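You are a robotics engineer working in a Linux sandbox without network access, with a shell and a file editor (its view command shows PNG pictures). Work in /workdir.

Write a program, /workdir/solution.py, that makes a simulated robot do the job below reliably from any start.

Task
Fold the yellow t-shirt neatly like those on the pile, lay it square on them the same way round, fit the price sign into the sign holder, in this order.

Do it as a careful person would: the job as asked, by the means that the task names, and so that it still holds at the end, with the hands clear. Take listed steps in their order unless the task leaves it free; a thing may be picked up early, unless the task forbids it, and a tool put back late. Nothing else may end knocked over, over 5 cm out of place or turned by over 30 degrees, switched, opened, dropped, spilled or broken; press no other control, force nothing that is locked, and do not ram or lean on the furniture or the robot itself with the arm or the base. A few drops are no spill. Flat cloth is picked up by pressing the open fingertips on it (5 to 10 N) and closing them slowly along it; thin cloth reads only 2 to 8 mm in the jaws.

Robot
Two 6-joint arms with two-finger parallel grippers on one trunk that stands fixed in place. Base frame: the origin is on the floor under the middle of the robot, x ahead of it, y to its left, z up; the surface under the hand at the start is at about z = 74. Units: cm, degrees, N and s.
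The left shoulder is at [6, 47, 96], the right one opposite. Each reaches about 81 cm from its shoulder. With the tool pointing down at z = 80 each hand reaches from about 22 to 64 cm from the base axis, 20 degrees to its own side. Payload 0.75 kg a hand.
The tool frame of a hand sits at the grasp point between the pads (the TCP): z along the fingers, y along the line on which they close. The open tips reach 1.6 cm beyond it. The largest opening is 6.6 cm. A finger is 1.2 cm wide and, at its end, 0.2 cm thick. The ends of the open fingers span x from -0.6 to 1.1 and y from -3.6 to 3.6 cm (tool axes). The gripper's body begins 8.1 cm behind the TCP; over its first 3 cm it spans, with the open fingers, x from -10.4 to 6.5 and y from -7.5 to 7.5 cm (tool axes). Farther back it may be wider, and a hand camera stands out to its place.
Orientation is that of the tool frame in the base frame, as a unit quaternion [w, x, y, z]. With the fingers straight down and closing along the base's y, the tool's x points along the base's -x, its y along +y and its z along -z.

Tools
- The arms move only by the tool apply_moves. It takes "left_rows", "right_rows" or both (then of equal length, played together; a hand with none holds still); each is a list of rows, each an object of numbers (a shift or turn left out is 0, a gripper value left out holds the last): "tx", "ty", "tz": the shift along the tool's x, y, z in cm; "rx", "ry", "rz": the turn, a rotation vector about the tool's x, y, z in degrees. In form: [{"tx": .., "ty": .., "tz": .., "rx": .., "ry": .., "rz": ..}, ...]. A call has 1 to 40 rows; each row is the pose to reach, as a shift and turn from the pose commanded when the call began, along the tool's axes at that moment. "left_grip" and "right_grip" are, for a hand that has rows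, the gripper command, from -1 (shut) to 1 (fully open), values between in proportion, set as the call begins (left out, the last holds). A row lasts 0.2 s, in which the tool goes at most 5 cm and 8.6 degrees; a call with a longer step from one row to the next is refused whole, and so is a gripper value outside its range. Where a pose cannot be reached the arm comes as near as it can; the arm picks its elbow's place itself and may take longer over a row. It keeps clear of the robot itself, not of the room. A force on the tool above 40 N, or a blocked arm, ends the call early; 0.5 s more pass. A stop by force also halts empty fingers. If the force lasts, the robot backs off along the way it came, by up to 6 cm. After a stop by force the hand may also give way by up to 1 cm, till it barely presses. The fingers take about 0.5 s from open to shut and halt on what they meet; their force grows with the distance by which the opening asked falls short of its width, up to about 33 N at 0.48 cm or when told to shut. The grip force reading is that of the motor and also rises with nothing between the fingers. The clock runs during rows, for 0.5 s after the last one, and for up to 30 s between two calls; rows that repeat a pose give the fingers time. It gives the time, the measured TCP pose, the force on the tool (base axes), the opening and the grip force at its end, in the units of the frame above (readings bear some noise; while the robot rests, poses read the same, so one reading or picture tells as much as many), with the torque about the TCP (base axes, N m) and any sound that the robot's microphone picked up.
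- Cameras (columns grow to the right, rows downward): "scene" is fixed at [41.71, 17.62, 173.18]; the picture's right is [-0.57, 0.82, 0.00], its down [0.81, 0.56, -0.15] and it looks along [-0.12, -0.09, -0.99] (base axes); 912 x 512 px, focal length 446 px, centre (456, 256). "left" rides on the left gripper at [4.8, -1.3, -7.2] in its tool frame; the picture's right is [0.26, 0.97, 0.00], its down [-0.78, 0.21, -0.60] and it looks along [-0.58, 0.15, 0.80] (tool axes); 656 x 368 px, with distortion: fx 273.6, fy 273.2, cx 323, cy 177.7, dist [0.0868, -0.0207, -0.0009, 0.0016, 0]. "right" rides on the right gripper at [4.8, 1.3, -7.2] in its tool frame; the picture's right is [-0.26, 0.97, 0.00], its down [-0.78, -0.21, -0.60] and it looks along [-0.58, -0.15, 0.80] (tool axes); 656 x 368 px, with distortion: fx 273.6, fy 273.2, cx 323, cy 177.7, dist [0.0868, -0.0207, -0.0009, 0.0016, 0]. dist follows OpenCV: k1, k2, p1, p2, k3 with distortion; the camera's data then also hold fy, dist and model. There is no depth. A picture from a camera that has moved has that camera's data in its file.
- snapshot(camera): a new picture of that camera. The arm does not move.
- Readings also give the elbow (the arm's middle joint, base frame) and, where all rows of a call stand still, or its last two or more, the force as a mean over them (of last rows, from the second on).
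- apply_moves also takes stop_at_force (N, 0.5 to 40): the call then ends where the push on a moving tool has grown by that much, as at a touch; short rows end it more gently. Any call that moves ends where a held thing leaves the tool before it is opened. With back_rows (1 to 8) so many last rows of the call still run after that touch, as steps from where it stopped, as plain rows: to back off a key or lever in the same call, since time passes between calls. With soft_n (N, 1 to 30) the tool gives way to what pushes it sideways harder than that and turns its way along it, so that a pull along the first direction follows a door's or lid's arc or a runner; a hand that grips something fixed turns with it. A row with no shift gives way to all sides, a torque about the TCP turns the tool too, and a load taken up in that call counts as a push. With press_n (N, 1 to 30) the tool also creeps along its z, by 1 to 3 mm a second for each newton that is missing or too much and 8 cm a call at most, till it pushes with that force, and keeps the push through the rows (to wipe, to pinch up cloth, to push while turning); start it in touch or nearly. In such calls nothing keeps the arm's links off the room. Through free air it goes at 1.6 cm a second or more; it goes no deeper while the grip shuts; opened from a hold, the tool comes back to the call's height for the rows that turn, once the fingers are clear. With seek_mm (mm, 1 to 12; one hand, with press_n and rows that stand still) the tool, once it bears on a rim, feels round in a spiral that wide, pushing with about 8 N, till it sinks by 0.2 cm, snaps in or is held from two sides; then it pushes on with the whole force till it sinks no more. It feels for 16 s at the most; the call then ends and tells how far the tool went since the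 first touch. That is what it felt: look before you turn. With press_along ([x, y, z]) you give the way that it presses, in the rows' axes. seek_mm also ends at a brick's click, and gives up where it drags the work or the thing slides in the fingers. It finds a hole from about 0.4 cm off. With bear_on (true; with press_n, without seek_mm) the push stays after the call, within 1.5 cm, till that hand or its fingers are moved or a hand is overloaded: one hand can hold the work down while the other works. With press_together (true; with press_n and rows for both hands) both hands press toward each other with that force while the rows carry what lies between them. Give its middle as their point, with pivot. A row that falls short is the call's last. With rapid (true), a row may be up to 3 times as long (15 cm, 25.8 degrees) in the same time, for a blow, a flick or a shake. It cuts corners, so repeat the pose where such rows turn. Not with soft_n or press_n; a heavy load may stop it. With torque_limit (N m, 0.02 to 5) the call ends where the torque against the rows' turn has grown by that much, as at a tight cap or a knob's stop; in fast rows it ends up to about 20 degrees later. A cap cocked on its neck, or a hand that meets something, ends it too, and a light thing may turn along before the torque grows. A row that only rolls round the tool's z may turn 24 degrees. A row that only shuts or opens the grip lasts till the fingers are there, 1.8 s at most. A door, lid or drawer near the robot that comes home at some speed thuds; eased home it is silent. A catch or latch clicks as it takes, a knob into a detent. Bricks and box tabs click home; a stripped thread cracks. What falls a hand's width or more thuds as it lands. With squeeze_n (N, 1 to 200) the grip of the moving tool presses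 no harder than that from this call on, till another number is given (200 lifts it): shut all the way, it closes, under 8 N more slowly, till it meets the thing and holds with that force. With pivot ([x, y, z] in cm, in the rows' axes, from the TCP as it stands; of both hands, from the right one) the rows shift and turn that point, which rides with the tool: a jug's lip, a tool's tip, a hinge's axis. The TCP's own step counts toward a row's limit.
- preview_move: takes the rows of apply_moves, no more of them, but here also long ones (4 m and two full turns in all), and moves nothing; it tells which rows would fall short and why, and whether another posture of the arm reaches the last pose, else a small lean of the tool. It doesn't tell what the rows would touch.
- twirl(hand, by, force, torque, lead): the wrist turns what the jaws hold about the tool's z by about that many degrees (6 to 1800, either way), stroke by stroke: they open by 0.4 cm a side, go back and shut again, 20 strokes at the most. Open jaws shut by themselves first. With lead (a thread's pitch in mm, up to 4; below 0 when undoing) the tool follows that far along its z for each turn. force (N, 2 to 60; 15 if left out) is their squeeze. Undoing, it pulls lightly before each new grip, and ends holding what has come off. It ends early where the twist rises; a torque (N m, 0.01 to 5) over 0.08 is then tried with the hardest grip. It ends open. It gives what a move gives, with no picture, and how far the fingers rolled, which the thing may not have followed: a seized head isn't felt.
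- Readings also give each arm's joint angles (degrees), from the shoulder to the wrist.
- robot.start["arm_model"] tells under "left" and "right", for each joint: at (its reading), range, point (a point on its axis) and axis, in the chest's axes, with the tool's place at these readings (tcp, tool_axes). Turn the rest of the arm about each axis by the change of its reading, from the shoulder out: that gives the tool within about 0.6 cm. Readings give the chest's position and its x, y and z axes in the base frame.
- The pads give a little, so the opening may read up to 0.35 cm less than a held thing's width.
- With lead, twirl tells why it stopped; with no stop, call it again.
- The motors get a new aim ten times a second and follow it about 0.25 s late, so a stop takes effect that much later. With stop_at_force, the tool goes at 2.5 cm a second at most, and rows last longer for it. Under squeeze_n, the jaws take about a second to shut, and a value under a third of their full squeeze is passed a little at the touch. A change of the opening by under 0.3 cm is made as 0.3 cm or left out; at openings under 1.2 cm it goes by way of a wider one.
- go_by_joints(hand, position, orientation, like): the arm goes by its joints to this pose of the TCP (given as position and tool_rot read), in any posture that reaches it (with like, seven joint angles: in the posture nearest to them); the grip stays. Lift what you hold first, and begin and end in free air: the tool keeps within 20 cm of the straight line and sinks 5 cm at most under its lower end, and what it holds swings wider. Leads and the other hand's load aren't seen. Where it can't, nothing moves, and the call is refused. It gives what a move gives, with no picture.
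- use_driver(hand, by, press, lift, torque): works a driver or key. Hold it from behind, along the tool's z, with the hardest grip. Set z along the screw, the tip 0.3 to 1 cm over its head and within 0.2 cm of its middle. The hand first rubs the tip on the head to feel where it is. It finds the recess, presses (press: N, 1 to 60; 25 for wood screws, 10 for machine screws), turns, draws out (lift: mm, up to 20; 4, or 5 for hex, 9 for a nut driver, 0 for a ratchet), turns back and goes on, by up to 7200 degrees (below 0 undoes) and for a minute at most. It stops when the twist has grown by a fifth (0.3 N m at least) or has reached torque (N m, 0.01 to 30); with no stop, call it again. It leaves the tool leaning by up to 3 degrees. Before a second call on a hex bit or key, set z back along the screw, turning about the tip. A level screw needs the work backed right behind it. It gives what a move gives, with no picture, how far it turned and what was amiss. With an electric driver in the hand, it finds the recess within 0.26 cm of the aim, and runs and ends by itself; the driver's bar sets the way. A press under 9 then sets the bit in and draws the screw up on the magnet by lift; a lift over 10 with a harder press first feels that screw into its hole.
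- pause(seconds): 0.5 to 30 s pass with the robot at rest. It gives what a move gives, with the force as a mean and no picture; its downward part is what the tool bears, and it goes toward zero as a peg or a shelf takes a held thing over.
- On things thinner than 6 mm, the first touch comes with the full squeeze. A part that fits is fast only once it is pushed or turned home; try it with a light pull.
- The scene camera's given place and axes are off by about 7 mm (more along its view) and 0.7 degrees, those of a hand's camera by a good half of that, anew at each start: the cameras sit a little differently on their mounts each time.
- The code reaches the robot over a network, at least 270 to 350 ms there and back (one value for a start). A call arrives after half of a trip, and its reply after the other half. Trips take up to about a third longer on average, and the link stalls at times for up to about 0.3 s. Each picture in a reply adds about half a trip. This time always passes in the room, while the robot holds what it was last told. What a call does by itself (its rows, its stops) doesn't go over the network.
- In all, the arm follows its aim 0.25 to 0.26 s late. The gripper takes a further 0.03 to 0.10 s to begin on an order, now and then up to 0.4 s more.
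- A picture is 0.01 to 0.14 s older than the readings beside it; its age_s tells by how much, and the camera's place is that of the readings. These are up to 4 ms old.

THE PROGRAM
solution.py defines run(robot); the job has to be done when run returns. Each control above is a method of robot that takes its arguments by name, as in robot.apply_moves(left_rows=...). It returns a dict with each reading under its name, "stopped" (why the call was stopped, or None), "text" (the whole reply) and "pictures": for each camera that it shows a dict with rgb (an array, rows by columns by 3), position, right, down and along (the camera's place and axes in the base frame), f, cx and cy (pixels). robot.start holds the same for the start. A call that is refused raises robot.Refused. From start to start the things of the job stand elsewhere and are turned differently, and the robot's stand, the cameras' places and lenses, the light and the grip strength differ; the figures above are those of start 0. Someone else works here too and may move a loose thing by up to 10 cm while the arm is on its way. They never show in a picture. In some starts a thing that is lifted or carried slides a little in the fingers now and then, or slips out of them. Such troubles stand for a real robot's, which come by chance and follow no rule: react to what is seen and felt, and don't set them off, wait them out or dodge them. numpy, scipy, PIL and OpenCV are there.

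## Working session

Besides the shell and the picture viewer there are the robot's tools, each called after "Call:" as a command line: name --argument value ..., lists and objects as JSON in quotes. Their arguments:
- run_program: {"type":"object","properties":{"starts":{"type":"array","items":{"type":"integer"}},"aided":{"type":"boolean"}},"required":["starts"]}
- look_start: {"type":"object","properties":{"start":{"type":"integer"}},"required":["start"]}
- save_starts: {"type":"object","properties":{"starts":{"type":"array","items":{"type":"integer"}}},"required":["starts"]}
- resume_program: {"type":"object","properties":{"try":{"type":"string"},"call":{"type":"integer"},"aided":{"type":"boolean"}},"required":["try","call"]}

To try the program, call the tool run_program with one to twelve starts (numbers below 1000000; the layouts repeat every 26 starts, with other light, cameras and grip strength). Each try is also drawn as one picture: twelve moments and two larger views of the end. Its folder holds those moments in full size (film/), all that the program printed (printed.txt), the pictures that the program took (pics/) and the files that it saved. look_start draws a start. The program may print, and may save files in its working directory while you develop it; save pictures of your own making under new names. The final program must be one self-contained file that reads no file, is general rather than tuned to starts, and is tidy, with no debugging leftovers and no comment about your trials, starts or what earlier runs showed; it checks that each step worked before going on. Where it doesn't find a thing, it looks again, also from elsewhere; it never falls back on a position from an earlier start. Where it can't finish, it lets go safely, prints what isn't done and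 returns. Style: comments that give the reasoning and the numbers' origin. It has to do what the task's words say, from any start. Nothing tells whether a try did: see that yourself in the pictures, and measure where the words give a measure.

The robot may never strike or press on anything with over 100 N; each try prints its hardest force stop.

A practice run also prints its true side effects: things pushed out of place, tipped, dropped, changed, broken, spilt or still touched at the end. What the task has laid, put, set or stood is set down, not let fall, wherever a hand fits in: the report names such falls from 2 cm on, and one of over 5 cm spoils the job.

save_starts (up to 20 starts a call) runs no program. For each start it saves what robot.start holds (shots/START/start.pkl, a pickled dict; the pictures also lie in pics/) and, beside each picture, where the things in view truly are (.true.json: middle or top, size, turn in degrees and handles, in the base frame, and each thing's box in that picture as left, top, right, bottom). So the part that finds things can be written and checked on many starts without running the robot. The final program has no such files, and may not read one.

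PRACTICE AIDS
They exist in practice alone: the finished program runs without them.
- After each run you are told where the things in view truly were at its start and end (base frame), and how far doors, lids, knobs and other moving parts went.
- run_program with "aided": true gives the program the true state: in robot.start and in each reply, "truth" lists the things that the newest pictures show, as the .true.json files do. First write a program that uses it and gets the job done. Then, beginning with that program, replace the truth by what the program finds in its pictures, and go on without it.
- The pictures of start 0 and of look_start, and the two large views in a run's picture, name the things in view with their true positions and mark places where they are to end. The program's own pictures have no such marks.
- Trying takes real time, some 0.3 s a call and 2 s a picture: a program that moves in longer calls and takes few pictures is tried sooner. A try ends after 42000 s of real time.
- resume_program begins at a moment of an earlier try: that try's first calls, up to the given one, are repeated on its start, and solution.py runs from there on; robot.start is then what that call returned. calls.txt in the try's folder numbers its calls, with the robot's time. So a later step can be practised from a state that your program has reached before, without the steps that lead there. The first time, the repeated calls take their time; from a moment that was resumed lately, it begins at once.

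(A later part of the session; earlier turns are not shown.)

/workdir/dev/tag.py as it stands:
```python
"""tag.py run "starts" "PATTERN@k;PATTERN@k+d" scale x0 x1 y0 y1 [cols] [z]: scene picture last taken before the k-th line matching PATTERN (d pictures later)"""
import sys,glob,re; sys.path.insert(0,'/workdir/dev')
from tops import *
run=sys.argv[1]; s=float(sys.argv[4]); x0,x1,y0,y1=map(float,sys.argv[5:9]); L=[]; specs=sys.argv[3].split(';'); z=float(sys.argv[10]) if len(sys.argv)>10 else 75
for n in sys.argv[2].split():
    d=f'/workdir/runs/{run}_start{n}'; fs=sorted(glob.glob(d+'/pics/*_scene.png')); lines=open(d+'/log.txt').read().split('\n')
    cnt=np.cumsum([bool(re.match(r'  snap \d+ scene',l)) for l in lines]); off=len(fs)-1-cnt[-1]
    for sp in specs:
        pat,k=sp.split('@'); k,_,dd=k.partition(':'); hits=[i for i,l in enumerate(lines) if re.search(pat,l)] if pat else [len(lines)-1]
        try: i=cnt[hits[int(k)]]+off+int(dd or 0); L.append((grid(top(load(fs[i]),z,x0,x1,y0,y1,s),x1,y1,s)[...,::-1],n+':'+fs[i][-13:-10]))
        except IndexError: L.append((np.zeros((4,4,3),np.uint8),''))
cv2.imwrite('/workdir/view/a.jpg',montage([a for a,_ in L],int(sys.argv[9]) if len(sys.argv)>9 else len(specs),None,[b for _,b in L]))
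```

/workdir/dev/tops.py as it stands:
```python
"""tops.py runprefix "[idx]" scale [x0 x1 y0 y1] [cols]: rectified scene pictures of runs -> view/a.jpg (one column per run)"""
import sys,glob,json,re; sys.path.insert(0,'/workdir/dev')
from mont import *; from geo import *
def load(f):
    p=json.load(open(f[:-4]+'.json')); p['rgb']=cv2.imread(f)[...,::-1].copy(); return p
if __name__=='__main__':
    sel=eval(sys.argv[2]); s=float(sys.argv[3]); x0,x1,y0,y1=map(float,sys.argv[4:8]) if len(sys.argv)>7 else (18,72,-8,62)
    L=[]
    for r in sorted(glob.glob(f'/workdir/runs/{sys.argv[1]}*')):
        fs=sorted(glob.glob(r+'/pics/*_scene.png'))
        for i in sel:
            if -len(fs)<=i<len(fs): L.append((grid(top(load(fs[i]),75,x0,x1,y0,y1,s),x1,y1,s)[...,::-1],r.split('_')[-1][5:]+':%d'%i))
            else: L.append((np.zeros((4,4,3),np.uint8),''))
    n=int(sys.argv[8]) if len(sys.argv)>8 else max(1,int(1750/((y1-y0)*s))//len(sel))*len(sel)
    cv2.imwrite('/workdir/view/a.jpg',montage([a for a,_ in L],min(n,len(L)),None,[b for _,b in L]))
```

View /workdir/view/a.jpg

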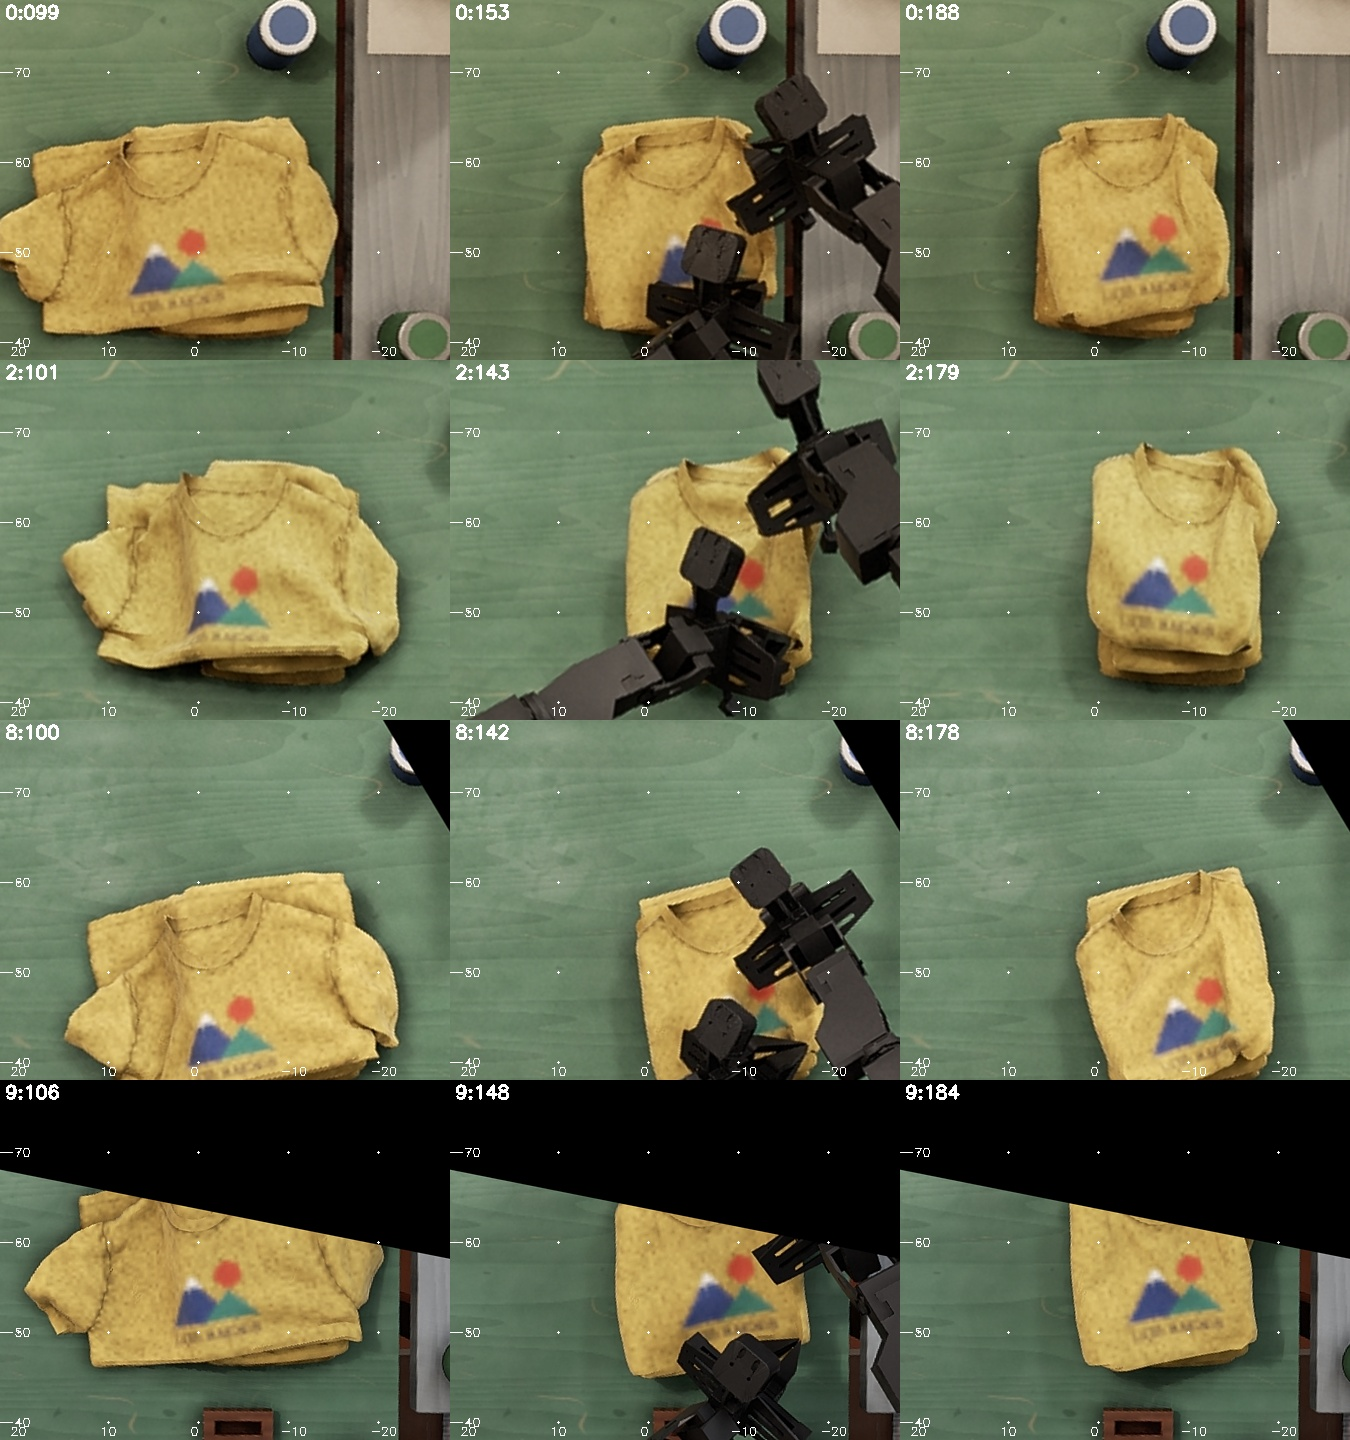

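```bash
cd /workdir && grep -E "^STATE (laid|end)" runs/032_start9/log.txt | cut -c1-900; python3 - <<'E'
import json,glob
f=sorted(glob.glob('shots/26/pics/*scene*.true.json'))[0]
for t in json.load(open(f)) if isinstance(json.load(open(f)),list) else json.load(open(f))['things']: print(t)
E
cat runs/032_start9/printed.txt | head -20; ls runs/032_start9; cat dev/hf.py | head -30
```

```text
STATE laid {'name': 'yellow t-shirt', 'centre': [57.5, -6.7, 79.4], 'corners': [[49.2, -16.4, 80.0], [69.6, -15.4, 80.2], [67.3, 2.5, 77.6], [46.4, 1.8, 79.7]], 'top_z': 81.8, 'own_corners': [[65.3, -5.0, 78.3], [67.3, -15.0, 79.1], [63.5, -6.1, 79.0], [56.5, -9.0, 78.2]], 'lies_open': 0.3, 'neck': [68.9, -4.9, 78.7]}
STATE end {'name': 'yellow t-shirt', 'centre': [57.5, -6.7, 79.4], 'corners': [[49.2, -16.4, 80.0], [69.6, -15.4, 80.2], [67.3, 2.5, 77.6], [46.4, 1.8, 79.7]], 'top_z': 81.8, 'own_corners': [[65.3, -5.0, 78.3], [67.3, -15.0, 79.1], [63.5, -6.1, 79.0], [56.5, -9.0, 78.2]], 'lies_open': 0.3, 'neck': [68.9, -4.9, 78.7]}
{'name': 'yellow t-shirt', 'centre': [47.8, 38.2, 77.2], 'corners': [[54.5, 27.4, 74.6], [53.1, 44.3, 79.8], [39.2, 46.8, 74.4], [39.1, 34.4, 75.3]], 'top_z': 84.4, 'own_corners': [[39.8, 35.8, 74.2], [46.5, 38.4, 74.2], [53.7, 28.5, 74.1], [41.3, 44.9, 74.1]], 'lies_open': 0.19, 'neck': [55.8, 36.6, 74.5], 'box': [329, 119, 445, 209]}
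{'name': 'price sign', 'centre': [32.0, -7.2, 76.5], 'size': [5.0, 1.2, 5.0], 'yaw': -63.0, 'tilt': 0, 'foot_top_z': [74.0, 79.0], 'box': [530, 328, 559, 340]}
{'name': 'sign holder', 'top': [33.5, 1.0, 74.6], 'size': [5.3, 1.5], 'yaw': -90.0}
{'name': 'folded yellow t-shirt', 'centre': [50.3, 3.6, 77.1], 'size': [18.9, 22.9, 2.1], 'yaw': -86.0, 'tilt': 0, 'foot_top_z': [76.1, 78.2], 'box': [480, 174, 596, 285]}
{'name': 'folded yellow t-shirt', 'centre': [50.3, 4.1, 75.0], 'size': [18.9, 22.9, 2.1], 'yaw': -89.0, 'tilt': 0, 'foot_top_z': [73.8, 76.2], 'box': [474, 182, 535, 294]}
{'name': 'lacquer tin', 'centre': [41.0, -26.0, 77.1], 'size': [6.2, 6.2, 6.2], 'yaw': 0.0, 'tilt': 0, 'foot_top_z': [74.0, 80.2], 'box': [633, 321, 675, 359]}
{'name': 'lacquer tin', 'centre': [42.0, -36.0, 77.1], 'size': [6.2, 6.2, 6.2], 'yaw': 0.0, 'tilt': 0, 'foot_top_z': [74.0, 80.2], 'box': [683, 342, 726, 380]}
calls.txt
film
film.png
log.txt
pics
printed.txt
snaps.pkl
solution.py
"""holder fit in close views, with overlay"""
import sys,glob,re,json; sys.path.insert(0,'/workdir/dev')
from tops import load,montage
import cv2,numpy as np
exec(''.join(open(f'/workdir/src/p{k}.py').read() for k in (1,2,3)))
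log=lambda *a:None
L=[];N=[]
for d in sorted(glob.glob('/workdir/runs/032_start*')):
    fs=sorted(glob.glob(d+'/pics/*_right.png'))[1:]; lines=open(d+'/log.txt').read().split('\n')
    H=[l for l in lines if l.startswith('SURVEY')][0]; hx,hy,hh=map(float,re.match(r'SURVEY \((\S+) (\S+) h(\S+)\)',H).groups()); place=Place((hx,hy),hh)
    k=0
    for i,l in enumerate(lines):
        if re.match(r'  snap \d+ right',l):
            if lines[i+1].startswith('REFINE (%.1f %.1f'%(hx,hy)): break
            k+=1
    p=load(fs[k]); v=View(p)
    guesses = [Place(place(ahead, left), place.heading) for ahead in np.arange(-2, 2.1) for left in np.arange(-2, 2.1, 0.5)]
    f,back=fit_closely(v,HOLDER_LOOK,place,np.arange(-1.5,2.6,.25)); v.position=v.position-back*v.axes[2]; print(back,round(p['f']),end=' '); m=HOLDER_LOOK[0].match(v,f,0.3)
    im=p['rgb'][...,::-1].copy(); c=v.project(f(0,0,76)).astype(int); x0,y0=max(c[0]-60,0),max(c[1]-90,0)
    im=cv2.resize(im[y0:y0+180,x0:x0+120],None,fx=2.2,fy=2.2)
    for B in (box(HOLDER_LONG,HOLDER_WIDE),box(SLOT_LONG,SLOT_WIDE)):
        q=(v.project(np.array([f(a,b,76) for a,b in B]))-(x0,y0)+0.5)*2.2-0.5; cv2.polylines(im,[np.round(q*16).astype(np.int32)],True,(255,255,0),1,cv2.LINE_AA,4)
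    L.append(im); N.append(d.split('start')[-1])
    top=np.array([f(a,b,76) for a in(-3.3,3.3) for b in(-1.5,0,1.5)])
    print(N[-1],np.round(f.origin[:2],2),round(f.heading,1),np.round(m,2),'light',v.sample('light',top).round(2).mean().round(2),'holder',v.sample('holder',top).mean().round(2))
cv2.imwrite('/workdir/view/a.jpg',montage(L,6,None,N))
```

```bash
cd /workdir && for s in 0 2 5 8 9 13 17 18 20 22 23 25; do echo "== $s"; grep -E "^(FLAT|HEAP|TIPS|TROUBLE)" runs/032_start$s/log.txt | cut -c1-150; done
```

```text
== 0
HEAP 288.25 [48.02 38.08  0.  ] [53.83 28.68  0.  ] [41.1  45.01  0.  ] -9.0 23.04 [36. 14.  0.]
TIPS 0.2 0.2
HEAP 366.31 [39.93 26.65  0.  ] [37.49 14.98  0.  ] [41.4  39.08  0.  ] 1.65 10.41 [36. 14.  0.]
TIPS 1.4 0.6
HEAP 369.75 [39.91 26.53  0.  ] [38.43 13.99  0.  ] [41.48 39.07  0.  ] 2.1 8.38 [36. 14.  0.]
TIPS 0.8 0.6
FLAT PLAN (34.8 35.9 h-40.0)
FLAT (51.9 21.6 h-40.0) (37.4 37.3 h-42.8) 1.0 0.7266207 1.0 [26.11  1.38 27.3   3.05]
TROUBLE the pile is not back in its place
== 2
HEAP 313.25 [54.79 14.95  0.  ] [60.32  5.18  0.  ] [47.37 21.53  0.  ] -6.59 0.66 [36. 13.  0.]
TIPS 0.4 0.4
HEAP 302.44 [38.24 23.9   0.  ] [37.06 13.    0.  ] [37.91 33.8   0.  ] 3.78 7.99 [36. 13.  0.]
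TIPS 0.9 0.7
HEAP 302.81 [38.24 23.91  0.  ] [37.06 13.    0.  ] [37.91 33.8   0.  ] 3.78 8.77 [36. 13.  0.]
TIPS 0.9 0.7
FLAT PLAN (39.5 35.2 h-55.0)
FLAT (52.3 16.9 h-55.0) (43.1 36.8 h-57.8) 1.0 0.74984336 1.0 [26.12  1.69 27.32  3.4 ]
== 5
HEAP 296.56 [53.75 39.61  0.  ] [61.77 31.86  0.  ] [45.06 43.49  0.  ] -9.0 27.09 [40. 13.  0.]
TIPS 0.5 0.6
HEAP 327.75 [43.88 25.86  0.  ] [39.8  15.97  0.  ] [44.06 37.09  0.  ] -0.29 11.19 [40. 13.  0.]
TIPS 7.3 0.5
HEAP 340.88 [44.02 25.42  0.  ] [47.3  14.49  0.  ] [44.29 37.07  0.  ] -2.9 9.15 [40. 13.  0.]
TIPS 0.8 0.3
HEAP 414.19 [42.32 24.37  0.  ] [39.3  12.72  0.  ] [44.31 37.09  0.  ] 3.21 7.9 [40. 13.  0.]
TIPS 0.6 0.6
FLAT PLAN (41.0 34.5 h-45.0)
FLAT (56.8 18.8 h-45.0) (43.7 31.0 h-40.1) 1.0 0.75159085 0.95 [24.42 -0.78 25.55  0.95]
TROUBLE the arms do not get through with the shirt
== 8
HEAP 294.25 [55.51 25.68  0.  ] [60.86 15.96  0.  ] [48.8  32.47  0.  ] -9.0 12.81 [36. 14.  0.]
TIPS 0.1 0.1
HEAP 315.75 [39.13 24.51  0.  ] [37.62 13.25  0.  ] [39.33 34.81  0.  ] 4.38 13.12 [36. 14.  0.]
TIPS 0.7 0.2
HEAP 315.69 [39.12 24.51  0.  ] [37.62 13.25  0.  ] [39.33 34.81  0.  ] 4.38 13.76 [36. 14.  0.]
TIPS 0.7 0.2
FLAT PLAN (30.8 25.6 h-20.0)
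FLAT (51.7 18.0 h-20.0) (36.3 29.1 h-19.6) 1.0 0.81824803 1.0 [25.53  2.55 26.24  3.73]
== 9
HEAP 336.31 [62.83 33.87  0.  ] [67.09 24.19  0.  ] [54.34 40.76  0.  ] -9.0 19.41 [41. 13.  0.]
TIPS 1.9 1.2
HEAP 355.38 [44.58 24.18  0.  ] [42.27 11.98  0.  ] [46.61 35.84  0.  ] 1.94 8.12 [41. 13.  0.]
TIPS 0.7 0.8
HEAP 355.31 [44.58 24.18  0.  ] [42.27 11.98  0.  ] [46.61 35.84  0.  ] 1.94 9.16 [41. 13.  0.]
TIPS 0.7 0.8
FLAT PLAN (38.8 32.9 h-40.0)
FLAT (55.9 18.6 h-40.0) (41.4 35.2 h-44.4) 1.0 0.7096452 0.95 [26.05  1.4  27.12  3.02]
== 13
HEAP 288.69 [60.98 30.04  0.  ] [63.26 18.92  0.  ] [56.47 38.67  0.  ] -9.0 17.38 [41. 13.  0.]
TIPS 0.4 1.0
HEAP 350.88 [46.56 26.03  0.  ] [40.4 16.7  0. ] [45.66 35.63  0.  ] 0.02 11.4 [41. 13.  0.]
TIPS 13.8 1.2
HEAP 363.0 [46.78 25.73  0.  ] [52.76 16.92  0.  ] [46.22 35.67  0.  ] -8.02 10.99 [41. 13.  0.]
TIPS 1.3 0.7
HEAP 430.31 [41.87 23.83  0.  ] [38.51 12.66  0.  ] [46.5  34.68  0.  ] 4.47 6.43 [41. 13.  0.]
TIPS 2.9 1.2
FLAT PLAN (40.2 36.0 h-50.0)
FLAT (54.6 18.9 h-50.0) (47.9 33.3 h-72.1) 1.0 0.6687246 0.95 [23.67 -2.29 25.2  -0.75]
TROUBLE the shirt does not lie neatly doubled
== 17
HEAP 317.44 [65.16 35.24  0.  ] [73.22 28.53  0.  ] [55.38 39.36  0.  ] -9.0 26.02 [46.  9.  0.]
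TIPS 0.9 1.2
HEAP 355.81 [49.77 20.65  0.  ] [47.56  8.22  0.  ] [52.79 32.6   0.  ] 2.06 4.52 [46.  9.  0.]
TIPS 1.6 0.3
HEAP 356.0 [49.77 20.64  0.  ] [47.56  8.22  0.  ] [52.79 32.6   0.  ] 2.06 4.39 [46.  9.  0.]
TIPS 1.6 0.3
FLAT PLAN (41.0 33.5 h-45.0)
FLAT (56.8 17.8 h-45.0) (45.0 36.1 h-50.2) 1.0 0.6738142 1.0 [27.03  1.53 27.6   2.65]
== 18
HEAP 290.75 [55.94 39.84  0.  ] [61.18 29.75  0.  ] [49.71 47.16  0.  ] -9.0 26.04 [44. 12.  0.]
TIPS 0.4 0.4
HEAP 388.0 [48.   25.08  0.  ] [46.55 11.72  0.  ] [51.81 37.59  0.  ] -0.19 6.81 [44. 12.  0.]
TIPS 0.6 1.6
HEAP 386.94 [47.99 25.09  0.  ] [46.55 11.72  0.  ] [51.81 37.59  0.  ] -0.19 6.46 [44. 12.  0.]
TIPS 0.6 1.6
HEAP 402.88 [47.68 24.73  0.  ] [44.63 11.7   0.  ] [51.44 37.62  0.  ] 2.14 6.46 [44. 12.  0.]
TIPS 1.0 1.8
FLAT PLAN (41.2 38.0 h-50.0)
FLAT (55.6 20.9 h-50.0) (41.5 39.2 h-51.3) 1.0 0.6051498 1.0 [26.22  1.38 27.45  3.09]
TROUBLE the shirt slipped from the fingers
== 20
HEAP 364.06 [60.43 22.14  0.  ] [61.56 11.18  0.  ] [55.14 32.15  0.  ] -9.0 4.62 [37. 14.  0.]
TIPS 1.8 0.3
HEAP 324.81 [40.07 25.36  0.  ] [35.68 14.94  0.  ] [41.87 35.64  0.  ] 3.73 11.84 [37. 14.  0.]
TIPS 1.0 0.4
HEAP 325.38 [40.1  25.34  0.  ] [35.68 14.94  0.  ] [41.87 35.64  0.  ] 3.73 12.14 [37. 14.  0.]
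TIPS 1.0 0.4
FLAT PLAN (30.8 29.6 h-20.0)
FLAT (51.7 22.0 h-20.0) (35.8 36.0 h-21.4) 0.53 0.91506726 0.6 [26.6   0.91 27.95  2.22]
FLAT (51.7 22.0 h-20.0) (35.8 35.3 h-25.1) 1.0 0.651085 1.0 [27.63  2.32 28.67  3.89]
TROUBLE the fingers get no hold of the cloth
== 22
HEAP 284.88 [62.94 34.58  0.  ] [63.74 23.23  0.  ] [60.13 43.83  0.  ] -9.0 19.84 [41. 13.  0.]
TIPS 0.8 0.8
HEAP 349.69 [44.84 24.73  0.  ] [43.39 12.74  0.  ] [45.54 35.31  0.  ] 1.93 7.1 [41. 13.  0.]
TIPS 1.1 0.5
HEAP 349.81 [44.84 24.72  0.  ] [43.39 12.74  0.  ] [45.54 35.31  0.  ] 1.93 7.13 [41. 13.  0.]
TIPS 1.1 0.5
FLAT PLAN (40.2 36.0 h-50.0)
FLAT (54.6 18.9 h-50.0) (44.7 37.7 h-52.9) 1.0 0.6657245 1.0 [25.92  1.42 27.17  3.12]
== 23
HEAP 307.88 [58.76 29.72  0.  ] [61.89 18.87  0.  ] [53.39 37.99  0.  ] -9.0 13.84 [46.  9.  0.]
TIPS 0.5 0.4
HEAP 362.94 [49.51 21.76  0.  ] [47.51  9.23  0.  ] [51.87 33.83  0.  ] 2.52 5.09 [46.  9.  0.]
TIPS 0.8 0.6
HEAP 362.69 [49.51 21.73  0.  ] [47.51  9.23  0.  ] [51.87 33.83  0.  ] 2.52 5.71 [47.  9.  0.]
TIPS 0.8 0.6
FLAT PLAN (41.0 33.5 h-45.0)
FLAT (56.8 17.8 h-45.0) (44.6 34.7 h-47.2) 1.0 0.7348316 1.0 [26.31  2.01 27.36  3.61]
TROUBLE the pile is not back in its place
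== 25
HEAP 273.19 [57.26 24.93  0.  ] [58.9  13.96  0.  ] [54.02 34.11  0.  ] -9.0 2.45 [45. 12.  0.]
TIPS 0.9 0.8
HEAP 337.19 [48.77 23.72  0.  ] [47.57 12.    0.  ] [48.64 34.05  0.  ] -1.0 3.4 [45. 12.  0.]
TIPS 1.2 1.0
HEAP 351.81 [48.44 23.44  0.  ] [45.75 12.23  0.  ] [49.38 33.83  0.  ] 1.08 3.88 [45. 12.  0.]
TIPS 1.9 0.8
HEAP 351.75 [48.44 23.44  0.  ] [45.75 12.23  0.  ] [49.38 33.83  0.  ] 1.08 8.65 [46.  9.  0.]
TIPS 1.9 0.8
FLAT PLAN (41.0 33.5 h-45.0)
FLAT (56.8 17.8 h-45.0) (45.5 35.8 h-49.9) 1.0 0.7106161 1.0 [25.6  -0.4  26.8   1.33]
```

```bash
cd /workdir && for s in 0 2 8 9 17 18 20 22 23 25; do echo "== $s"; awk '/^DOUBLED \(/{f=1} /^VARIANT 0/{f=0} f' runs/032_start$s/log.txt | grep -E "pinch|carry" | sed -E 's/ t=[0-9.]+ w=[0-9]+//; s/ e\[[^]]*\]//g; s/ q\[[^]]*\]//g; s/ \[ ?[0-9. -]*\] F/ F/g' | cut -c1-110 | tail -7 | tr '\n' ' '; echo; grep -E "^   REL" runs/032_start$s/log.txt | sed -n 2p; done
```

```text
== 0
[97 pinch] l F[-4  7  8] o0.0 g26.2  [98 pinch] l F[ 0 -1  2] o3.99 g0.1  [99 pinch] l F[-5  8  9] o4.03 g1.0  [100 pinch] l F[-4  5  8] o4.03 g0.3  [101 pinch] l F[-1  2  6] o1.12 g1.8  [102 pinch] l F[-1  3  8] o0.4 g33.1  [103 carry] l F[ 4 -5 -2] o0.36 g33.1 | r F[-2 -1 -2] o0.4 g8.0  
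   REL [7.3, -0.3, 7.8, -3.6, 0.1, 2.3, -1.6, -1.6, 11.0, 0.5] [-7.8, -9.4, 12.0, -6.8, 11.2, 7.9, -10.1, 9.1] 82.5
== 2
[87 pinch] r F[-7 -5  7] o5.02 g0.0  [88 pinch] r F[-2  0  7] o1.15 g2.2  [89 pinch] r F[-3 -1 10] o0.62 g17.1  [90 pinch] l F[0 1 8] o4.0 g1.4  [91 pinch] l F[ 2  0 11] o1.24 g2.9  [92 pinch] l F[0 7 8] o0.37 g3.6  [93 carry] l F[ 3 -6 -2] o0.19 g31.8 | r F[ 0  1 -1] o0.59 g16.2  
   REL [9.8, 1.1, 8.6, -7.8, 1.5, 1.4, -0.3, -0.7, 10.9, -0.2] [-8.4, -8.9, 11.5, -7.3, 11.9, 8.4, -9.5, 9.9] 81.9
== 8
[87 pinch] r F[-3 -2  7] o5.04 g0.1  [88 pinch] r F[-5  0  8] o1.35 g2.7  [89 pinch] r F[-6 -1 10] o0.52 g6.6  [90 pinch] l F[-2  6  8] o4.03 g1.1  [91 pinch] l F[-1  6  6] o1.12 g1.5  [92 pinch] l F[-3  9  9] o0.26 g6.4  [93 carry] l F[ 5 -8 -1] o0.23 g5.7 | r F[-1  0 -3] o0.49 g6.8  
   REL [7.7, 0.7, 9.7, -3.2, 0.3, 1.7, -3.8, 1.0, 10.1, 0.2] [-8.8, -8.5, 12.4, -7.5, 10.6, 8.4, -12.1, 8.1] 82.4
== 9
[92 pinch] r F[-9 -4  8] o5.0 g0.4  [93 pinch] r F[-2  0  6] o1.35 g0.9  [94 pinch] r F[-10  -4   8] o0.65 g12.6  [95 pinch] l F[-3  6  7] o4.08 g1.0  [96 pinch] l F[-3  8  6] o1.3 g1.3  [97 pinch] l F[1 1 6] o0.15 g32.9  [98 carry] l F[ 5 -5 -2] o0.12 g32.8 | r F[-2 -1 -2] o0.65 g11.7  
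   REL [7.3, 3.1, 9.0, -8.5, 6.4, -0.2, -3.4, 1.3, 11.2, 1.5] [-8.9, -9.0, 10.5, -8.0, 9.3, 10.0, -11.2, 10.3] 82.6
== 17
[112 pinch] r F[-8 -4  6] o5.0 g0.1  [113 pinch] r F[-10  -2   7] o1.22 g2.6  [114 pinch] r F[-4  0  8] o0.62 g19.3  [115 pinch] l F[-5  7  7] o3.98 g0.0  [116 pinch] l F[1 1 4] o1.28 g0.5  [117 pinch] l F[-4  6  8] o0.32 g4.4  [118 carry] l F[ 1 -1 -3] o0.2 g32.6 | r F[-2  0 -3] o0.6 g18.7  
   REL [10.1, 7.0, 10.1, -6.7, -0.1, -0.2, 2.8, 5.5, 11.8, -1.4] [-8.7, -9.7, 12.3, -7.2, 11.7, 10.6, -8.5, 10.2] 83.6
== 18
[135 pinch] r F[-9 -5  6] o4.96 g0.4  [136 pinch] r F[-8 -2  7] o1.12 g0.8  [137 pinch] r F[-4 -2  8] o0.34 g7.2  [138 pinch] l F[-3  3  6] o4.01 g0.7  [139 pinch] l F[-3  8  7] o1.16 g1.2  [140 pinch] l F[0 1 7] o0.27 g4.5  [141 carry] l F[ 5 -7 -1] o0.24 g3.7 | r F[-1  0 -2] o0.34 g6.9  
   REL [-9.9, -8.8, -12.0, 2.9, 1.0, 4.0, 5.2, -1.5, 12.3, -1.9] [-9.3, -12.1, 12.6, -5.8, 9.6, 8.8, -14.5, 5.9] 83.5
== 20

== 22
[97 pinch] l F[-3  4  7] o0.0 g25.2  [98 pinch] l F[ 1 -1  1] o4.0 g0.0  [99 pinch] l F[-6  8  8] o4.0 g0.4  [100 pinch] l F[-6  7  8] o4.0 g0.9  [101 pinch] l F[-3  6  8] o1.09 g1.3  [102 pinch] l F[-5  7  9] o0.48 g31.8  [103 carry] l F[ 5 -8 -2] o0.45 g32.2 | r F[-1  0 -2] o0.34 g3.5  
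   REL [-7.7, -6.3, -5.0, 3.3, 0.2, 1.6, -0.2, -4.0, 10.2, 1.0] [-8.4, -9.1, 10.6, -6.5, 7.6, 9.9, -14.5, 6.1] 85.0
== 23
[113 pinch] l F[-2  4  7] o0.0 g26.2  [114 pinch] l F[ 2 -1  0] o4.0 g0.1  [115 pinch] l F[-5  5  5] o4.0 g0.1  [116 pinch] l F[-3  3  4] o4.0 g0.3  [117 pinch] l F[-5  6  7] o1.32 g1.1  [118 pinch] l F[0 2 8] o0.16 g32.6  [119 carry] l F[ 1  0 -2] o0.16 g33.4 | r F[-1  0 -2] o0.48 g6.6  
   REL [10.2, 4.1, 10.1, -9.0, 4.9, 1.2, -4.1, 0.2, 10.9, 1.1] [-7.3, -9.7, 11.1, -9.5, 11.8, 8.7, -10.1, 10.0] 82.6
== 25
[120 pinch] r F[-1 -2  3] o4.99 g0.0 ['right hand out of reach, approached as far as the arm can: row 2 (row 2 [121 pinch] r F[-5 -2  6] o1.21 g2.6  [122 pinch] r F[4 3 8] o0.68 g10.6  [123 pinch] l F[ 2 -3  8] o4.06 g0.8  [124 pinch] l F[0 2 6] o1.3 g0.6  [125 pinch] l F[ 5 -2  9] o0.19 g23.9  [126 carry] l F[-1  1 -1] o0.19 g23.8 | r F[-1  0 -2] o0.62 g8.9  
   REL [8.0, 1.9, 10.8, -7.5, 2.7, 2.6, -4.1, 2.6, 9.5, 0.0] [-10.1, -7.4, 11.2, -8.9, 11.1, 8.2, -11.3, 11.3] 82.0
```

```bash
cd /workdir && python3 dev/tag.py 032 "17 18 22 23 25" "^DOUBLED \(@0;^VARIANT 1.5 -9@-1" 9 42 76 -28 22 4 79; python3 dev/dh.py 032
```

```text
0 2,14,-23 0,-13,-22 -2,-12,-14 4,15,-15 1,0,-21 || 21.5,16.4 23.4,-12.7 12.7,-14.4 11.4,19.4 21.5,2.0
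2 2,14,-23 -6,-8,-20 -3,-14,-14 7,13,-14 2,0,-21 || 21.6,15.0 20.1,-9.5 11.2,-14.9 13.9,19.2 20.7,0.8
5 1,16,-22 -5,-10,-23 -2,-17,-9 7,15,-12 3,-5,-19 || 19.6,16.5 20.4,-9.8 6.1,-21.0 12.9,18.8 19.4,-3.6
8 -1,15,-23 -5,-13,-22 -6,-12,-8 6,15,-10 0,1,-20 || 21.2,16.1 22.1,-13.4 9.5,-15.0 8.3,18.3 19.7,1.8
9 0,14,-22 -2,-9,-18 -3,-13,-13 8,16,-10 2,0,-21 || 20.3,16.0 20.6,-9.5 12.9,-15.7 9.6,21.5 21.7,2.6
13 0,11,-25 -5,-16,-17 4,-16,-16 5,14,-3 3,4,-19 || 23.3,8.8 16.4,-14.6 15.0,-21.0 3.0,16.9 19.7,2.9
17 -2,11,-21 -3,-9,-19 -4,-13,-13 5,14,-12 3,-1,-21 || 19.6,10.7 21.7,-9.2 9.6,-15.8 13.2,15.4 23.1,-1.6
18 -3,11,-22 -3,-12,-20 5,-16,-14 4,16,-15 4,0,-22 || 20.1,12.3 20.7,-15.0 10.7,-17.6 15.5,17.1 23.4,-0.9
22 5,12,-21 -5,-13,-19 4,-18,-12 9,14,-8 0,2,-20 || 21.3,14.7 20.5,-14.7 12.1,-20.7 10.9,19.1 21.2,1.2
23 -1,13,-23 -3,-11,-19 -3,-15,-13 6,12,-13 0,2,-19 || 22.0,13.4 21.0,-13.8 12.1,-15.6 13.8,17.7 20.3,2.2
25 0,13,-22 -1,-12,-20 -2,-20,-12 8,13,-9 1,-2,-19 || 19.9,13.0 21.9,-11.0 8.7,-16.2 8.7,18.3 20.6,-0.6
```

View /workdir/view/a.jpg

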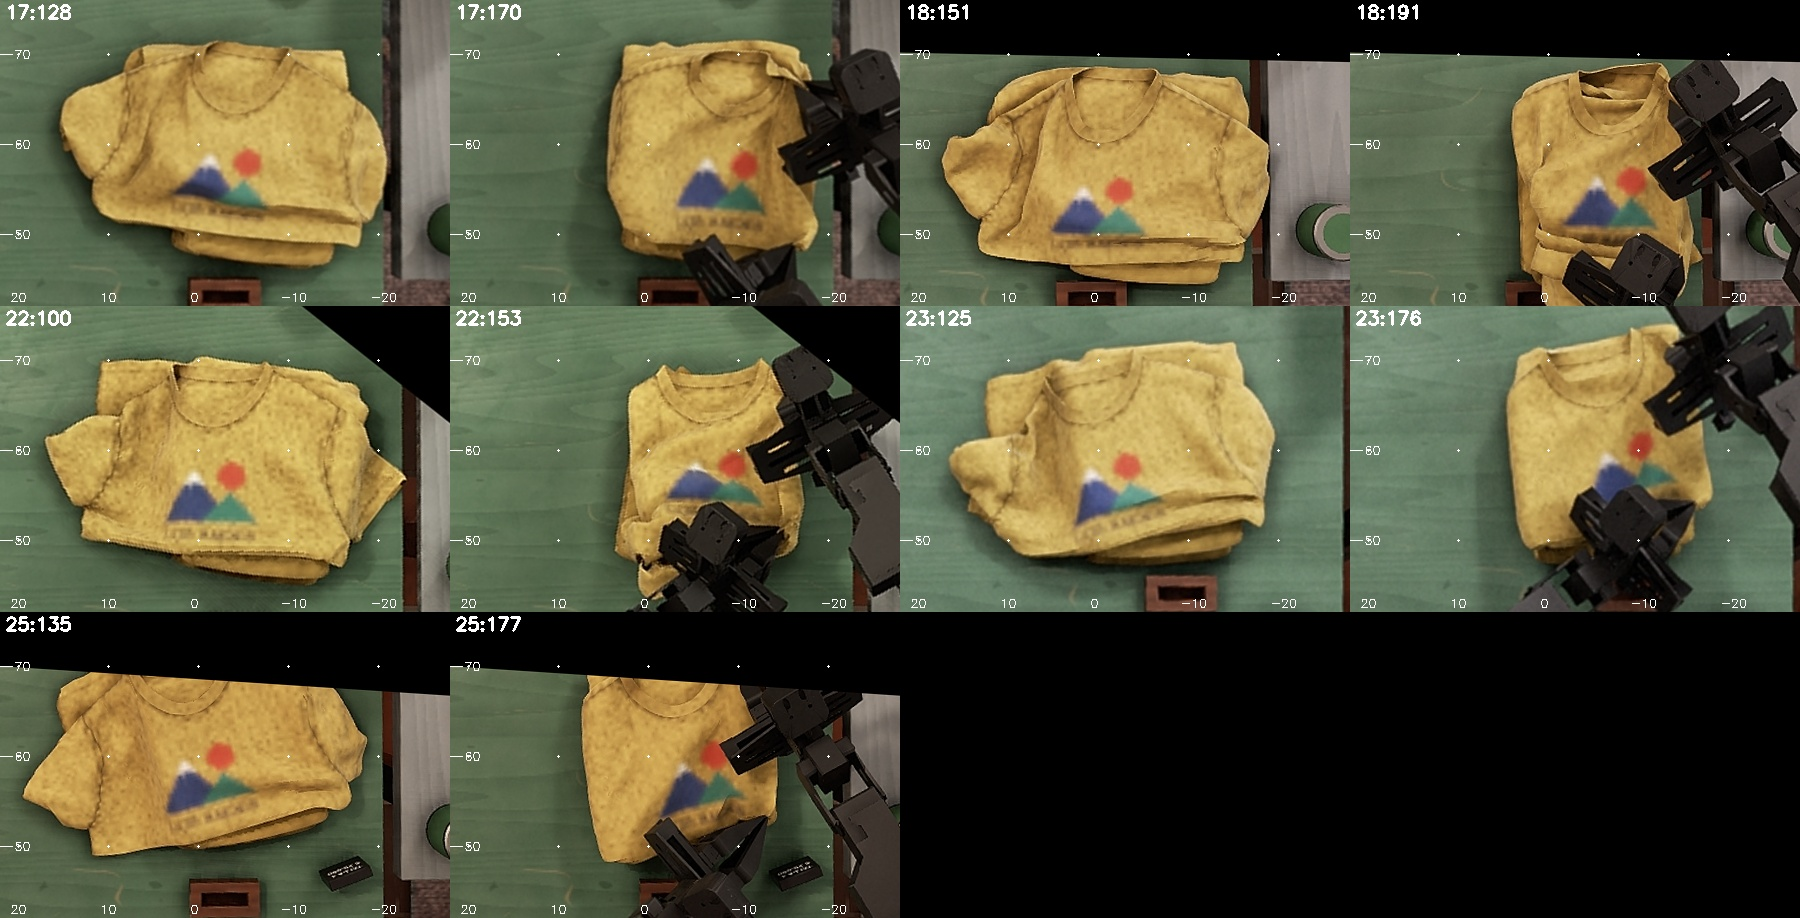

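```bash
cd /workdir && grep -B9 -E "^TROUBLE" runs/032_start5/log.txt | cut -c1-330; for s in 0 2 8 17 22 23 25; do echo "== $s"; awk '/^STATE laid/{f=1} /^REFINE/{f=0} f' runs/032_start$s/log.txt | grep -E "^(PUSH|PILE|STACK|   REL|TROUBLE)" | sed -E 's/array//g; s/np.float64//g; s/([0-9]\.[0-9])[0-9]+/\1/g; s/  +/ /g' | cut -c1-150; done
```

```text
   miss [ 0.09  0.24 -0.14] [0.34 0.32 0.33]
[162 carry t=297.4 w=3419] l [48.   6.3 96.7] e[-0.4 -1.  -1.2] F[ 4 -4  0] o0.38 g6.4 q[95  2 15  9] | r [65.9  4.2 95. ] e[ 0.8 -0.6  2.3] F[-4 -5  2] o0.42 g32.1 q[37 -8 -4 15] 
   miss [-0.03  0.04 -0.03] [0.27 0.2  0.61]
[163 carry t=298.6 w=3450] l [48.   6.3 96.7] e[-0.4 -1.  -1.2] F[ 3 -1  0] o0.38 g7.0 q[95  2 15  9] | r [65.6  4.3 95. ] e[ 0.8 -0.3  2.3] F[-2 -6  2] o0.42 g31.7 q[ 38 -18  -1  26] ['right hand out of reach, approached as far as the arm can: row 1 (row 1: the arm is stretched; short by 0.2 cm and 3.0 degrees)']
   miss [-0.03  0.06 -0.02] [-0.06  0.26  0.56]
  snap 164 scene ('own', [[67.9, -4.7, 78.3], [68.1, 6.4, 96.0], [51.6, 3.8, 82.0], [61.9, -6.8, 78.5]], [66.4, 8.8, 90.9], 98.2) ([57.3, -5.7], 6.0) ([57.3, -4.9], 2.0)
[165 carry t=300.1 w=3490] l [48.3  5.1 97.3] e[-1.1  7.5  6. ] F[-2  4  0] o0.38 g6.7 q[93  0 14 12] | r [65.5  4.2 94.9] e[-1.7  6.9  3.9] F[-2 -4  1] o0.42 g31.7 q[ 38 -20  -1  27] ['right hand out of reach, approached as far as the arm can: row 1 (row 1: the arm is stretched; short by 1.5 cm and 5.0 degrees)']
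[166 carry t=301.1 w=3515] l [48.5  3.8 96.1] e[-0.9  6.2  4.7] F[-2  3 -1] o0.38 g6.4 q[90  0 14 13] | r [65.7  4.1 94.9] e[-1.6  6.8  3.8] F[0 2 0] o0.42 g32.5 q[ 38 -21  -1  27] ['right hand out of reach, approached as far as the arm can: row 1 (row 1: the arm is stretched; short by 1.4 cm and 5.0 degrees)']
[167 carry t=302.1 w=3537] l [48.9  2.3 95. ] e[-0.5  4.7  3.6] F[-2  3  1] o0.38 g7.1 q[87  0 14 13] | r [65.6  4.1 94.8] e[-1.7  6.8  3.7] F[-1  2  0] o0.42 g31.5 q[ 38 -21  -1  28] ['right hand out of reach, approached as far as the arm can: row 1 (row 1: the arm is stretched; short by 1.9 cm and 6.0 degrees)']
TROUBLE the arms do not get through with the shirt
== 0
 REL [7.8, -2.2, 8.2, -3.4, 1.1, 2.5, 0.7, -3.3, 11.5, 0.2] [-7.7, -9.9, 12.6, -7.0, 11.9, 7.0, -8.8, 8.2] 82.5
STACK (52.6 -4.6 h3.4) (54.5 -5.6 h8.3)
PUSH Stroke(hand='right', start=([ 53.1, -13.9, 0. ]), shift=([-0.4, 6.9, 0. ]), heading=(58.3), pile=(52.1 2.4 h3.4))
PILE want (52.1 2.4 h3.4) got (54.8 1.4 h4.4) home (50.0 3.8 h4.6)
PUSH Stroke(hand='right', start=([55.5, -8.0, 0. ]), shift=([-0.2, 2.9, 0. ]), heading=(59.4), pile=(54.6 4.4 h4.4))
PILE want (54.6 4.4 h4.4) got (54.6 3.7 h7.4) home (50.0 3.8 h4.6)
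TROUBLE the pile is not back in its place
== 2
 REL [12.6, 0.1, 8.5, -7.8, 1.8, 1.4, 3.2, -2.8, 12.1, -0.5] [-8.4, -8.7, 11.9, -8.4, 12.8, 7.6, -6.8, 8.4] 82.5
STACK (55.3 -7.4 h-2.2) (55.1 -7.0 h-4.9)
PUSH Stroke(hand='left', start=([55.6, 2.0, 0. ]), shift=([-0.2, -6.9, -0. ]), heading=(-57.1), pile=(55.0 -14.4 h-2.2))
PILE want (55.0 -14.4 h-2.2) got (55.2 -13.9 h-4.5) home (54.8 -19.6 h-0.4)
PUSH Stroke(hand='left', start=([51.9, -4.2, 0. ]), shift=([-0.3, -3.9, -0. ]), heading=(-59.5), pile=(54.9 -17.2 h5.5))
PILE want (54.9 -17.2 h5.5) got (55.2 -16.5 h6.9) home (54.8 -19.6 h-0.4)
 REL [12.9, 0.1, 9.1, -7.9, 2.0, 1.1, 3.5, -3.1, 12.4, -0.6] [-7.8, -9.4, 12.4, -8.5, 12.9, 7.6, -6.9, 7.8] 82.4
== 8
 REL [9.2, 1.3, 10.2, -3.3, 2.2, 2.9, -1.4, -0.9, 10.5, 0.7] [-9.0, -8.7, 12.1, -7.7, 10.8, 8.7, -11.4, 7.1] 83.4
STACK (48.9 -10.1 h8.0) (48.4 -11.7 h10.1)
PUSH Stroke(hand='left', start=([46.6, -0.9, 0. ]), shift=([ 0.9, -6.9, -0. ]), heading=(-49.7), pile=(49.9 -17.0 h13.2))
PILE want (49.9 -17.0 h13.2) got (50.0 -18.5 h10.6) home (50.2 -16.6 h16.5)
 REL [10.0, 2.2, 10.8, -2.4, 3.0, 4.1, -0.7, 0.5, 11.2, 1.6] [-8.6, -7.0, 12.5, -6.9, 11.9, 9.6, -10.4, 8.9] 83.4
== 17
 REL [11.1, 8.6, 10.1, -7.3, 0.2, 0.5, 5.3, 2.6, 12.2, -1.0] [-9.0, -9.0, 11.1, -9.5, 12.7, 10.1, -9.2, 9.0] 82.8
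STACK (59.8 -8.2 h-4.8) (60.5 -6.4 h2.6)
PUSH Stroke(hand='right', start=([ 58.9, -17.6 , 0. ]), shift=([0.4, 4.9, 0. ]), heading=(50.2), pile=(60.2 -3.2 h-4.8))
PILE want (60.2 -3.2 h-4.8) got (61.5 -3.2 h-22.4) home (66.7 -3.6 h-3.4)
PUSH Stroke(hand='left', start=([50.1 , -0.6, 0. ]), shift=([ 5.5, -2.2, -0. ]), heading=(-47.1), pile=(66.8 -5.4 h-13.8))
PILE want (66.8 -5.4 h-13.8) got (69.4 -4.2 h-16.8) home (66.7 -3.6 h-3.4)
 REL [6.5, 10.4, 10.2, -4.4, -1.5, 0.5, 3.0, 4.2, 10.6, 2.7] [-7.6, -11.0, 11.7, -6.2, 7.9, 13.4, -12.8, 6.2] 82.9
== 22
 REL [-12.7, -8.2, -8.4, 1.0, 1.0, 2.0, 2.8, -3.8, 11.3, 1.0] [-12.7, -8.2, 10.5, -7.6, 9.4, 9.8, -13.4, 7.5] 84.1
STACK (57.1 -7.0 h-6.3) (59.3 -6.7 h-3.1)
PUSH Stroke(hand='left', start=([45.7, -5.7, 0. ]), shift=([ 3.9, -0.4, -0. ]), heading=(-41.3), pile=(61.1 -7.4 h-6.3))
PILE want (61.1 -7.4 h-6.3) got (63.9 -6.7 h-1.2) home (61.4 -5.4 h-6.4)
 REL [-15.3, -7.8, -10.4, 1.0, -0.9, 1.5, 0.5, -4.5, 9.2, -0.1] [-15.3, -7.8, 7.9, -8.7, 7.9, 8.8, -14.9, 7.8] 84.1
== 23
 REL [10.3, 4.0, 10.8, -7.6, 4.9, 1.6, -2.9, -2.7, 10.7, 1.4] [-7.5, -9.9, 10.6, -10.2, 11.4, 9.2, -10.7, 7.8] 82.3
STACK (59.2 -6.2 h6.5) (59.4 -6.8 h20.5)
PUSH Stroke(hand='left', start=([47.4 , -4.5, 0. ]), shift=([5.9, 0.6, 0. ]), heading=(-28.5), pile=(64.5 -5.6 h-5.7))
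PILE want (64.5 -5.6 h-5.7) got (59.5 -6.6 h21.3) home (66.1 -10.1 h8.4)
PUSH Stroke(hand='left', start=([58.8, 3.2, 0. ]), shift=([ 1.4, -3.7, -0. ]), heading=(-39.6), pile=(60.8 -10.0 h13.1))
PILE want (60.8 -10.0 h13.1) got (59.7 -10.4 h11.7) home (66.1 -10.1 h8.4)
TROUBLE the pile is not back in its place
== 25
 REL [9.9, 2.4, 10.9, -7.6, 3.2, 2.9, -0.5, -0.6, 9.9, 0.5] [-10.1, -7.7, 11.2, -9.9, 11.1, 9.0, -11.2, 9.1] 81.9
STACK (62.2 -4.8 h10.7) (62.0 -4.6 h11.1)
PUSH Stroke(hand='right', start=([ 64.9, -13.8 , 0. ]), shift=([-0.5, 2.9, 0. ]), heading=(65.7), pile=(61.6 -1.9 h13.0))
PILE want (61.6 -1.9 h13.0) got (61.3 -2.3 h10.9) home (64.8 -1.1 h22.5)
 REL [9.9, 2.9, 11.4, -6.9, 3.3, 3.2, -0.3, -0.5, 10.0, 1.0] [-9.6, -7.9, 11.7, -9.3, 10.9, 9.6, -11.3, 8.7] 81.9
```

```bash
cd /workdir && cat dev/pt4.py; cat dev/mock.py | head -80
```

```text
from pt2 import *
for n in eval(sys.argv[1]):
    r=room(n); H=r.pile; r.sign_stands=True
    c,s=r.plan(H); r2=r.with_things(sign=r.sign_aside()); c2,s2=r2.plan(H); print('%5.1f %5.1f'%(c,c2),end=' ')
    if c2<c-4: c,s,r=c2,s2,r2; print('S',end='')
    else: print(' ',end='')
    k=0; g=H
    while s and k<4:
        g=s.pile; r=r.with_things(pile=g); k+=1
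        if Room.lay_cost(g.origin,g.heading)<2.5: break
        c,s=r.plan(H)
    f=r.flat_place(); d=(r.doubled_cost(),'')
    print('%2d %s %d-> %s L%.1f R%.1f| F %5.1f %s | D %5.1f %s a%2.0f'%(n,H,k,g,Room.lay_cost(g.origin,g.heading),r.return_cost(H),*f,*d,bearing('right',g(6,-9.3))-g.heading),flush=True)
"""kinematic dry run of solution.py: catches code errors and over-long rows"""
import sys,os,json,pickle,runpy,copy,numpy as np
from scipy.spatial.transform import Rotation as Rot
class Refused(Exception): pass
class Mock:
    Refused=Refused
    def __init__(s,n):
        s.start=pickle.load(open(f'/workdir/shots/{n}/start.pkl','rb')); T={}
        for c in ('scene','left','right'):
            for t in json.load(open(f'/workdir/shots/{n}/pics/000_{c}.true.json'))['things']: T[(t['name'],str(t.get('centre')))]=t
        import glob; sys.path.insert(0,'/workdir/dev'); from tops import load
        for d in sorted(glob.glob(f'/workdir/runs/0[2-9][0-9]_start{n}')):
            F=sorted(glob.glob(d+'/pics/*_scene.png'))
            if int(d.split('/')[-1][:3]) in (23,24,25,26) and len(F)>1: s.start['pictures']['scene']=load(F[1])
        s.start['truth']=list(T.values()); s.st={k:v for k,v in s.start.items() if k not in('pictures','arm_model')}; s.st['text']=''
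    def apply_moves(s,**k):
        st=s.st=dict(s.st); f=3 if k.get('rapid') else 1; L=set()
        for h in('left','right'):
            if h+'_rows' not in k: continue
            rows=k[h+'_rows']; assert 1<=len(rows)<=40; L.add(len(rows))
            q=st[h+'_tool_rot']; R=Rot.from_quat([*q[1:],q[0]]); t0=np.zeros(3); r0=Rot.identity()
            for r in rows:
                t=np.array([r.get(a,0) for a in('tx','ty','tz')]); rr=Rot.from_rotvec([r.get(a,0) for a in('rx','ry','rz')],degrees=True)
                assert np.linalg.norm(t-t0)<=5*f+1e-3,('step',h,t-t0); assert np.degrees((r0.inv()*rr).magnitude())<=8.6*f+1e-3,('turn',h,np.degrees((r0.inv()*rr).magnitude()))
                t0,r0=t,rr
            st[h+'_position']=np.round(np.array(st[h+'_position'])+R.apply(t0),2).tolist(); q=(R*r0).as_quat(); st[h+'_tool_rot']=[q[3],*q[:3]]
            if h+'_grip' in k: assert -1<=k[h+'_grip']<=1; st[h+'_opening']=round(max(.75,(k[h+'_grip']+1)*3.3),2)
        assert len(L)==1; st['clock']=round(st['clock']+L.pop()*.2+.9,1)
        return dict(st,pictures={})
    def snapshot(s,camera): return dict(s.st,pictures={camera:s.start['pictures'][camera]})
    def go_by_joints(s,hand,position,orientation,like):
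        s.st=dict(s.st); s.st[hand+'_position']=position; s.st[hand+'_tool_rot']=orientation; return dict(s.st,pictures={})
    def pause(s,seconds): return dict(s.st,pictures={})
def patch(G):
    Job,Place,fp=G['Job'],G['Place'],G['find_pile']
    G['find_flat']=lambda v,g:g; G['find_doubled']=lambda v,g:g
    G['find_pile']=lambda v,near=None,look=None: near or fp(v)
    sh,fs=Job.slide_heap,Job.find_shirt
    def slide(s,m,sp,goal):
        cloth=s.find_shirt(); sh(s,m,sp,goal); r,l=sp['right'],sp['left']; s.fake=goal+Rot.from_euler('z',-100-G['heading_of'](r-l),degrees=True).apply(cloth-r)
    def find(s):
        if hasattr(s,'fake'): s.look_again(); return s.fake
        s.look_again(); return G['loose_cloth'](s.last_view,s.home)
    Job.slide_heap,Job.find_shirt=slide,find; Job.calibrate=lambda s:None; Job.disturbed=lambda s:False
if __name__=='__main__':
    os.makedirs('/tmp/mock',exist_ok=True); os.chdir('/tmp/mock')
    for n in sys.argv[1:]:
        m=Mock(int(n)); G={}; exec(compile(open('/workdir/solution.py').read(),'solution.py','exec'),G); patch(G); G['run'](m)
        print(n,'ok',m.st['clock'],[l.strip() for l in open('log.txt') if 'REACH' in l or 'Error' in l or 'GAP' in l] if os.path.exists('log.txt') else '')
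```

```bash
cd /workdir && python3 dev/tag.py 032 "5 13 25 20 2 8" "^FLAT \(@0" 7 24 84 -12 56 3 75
```

```text
(no output)
```

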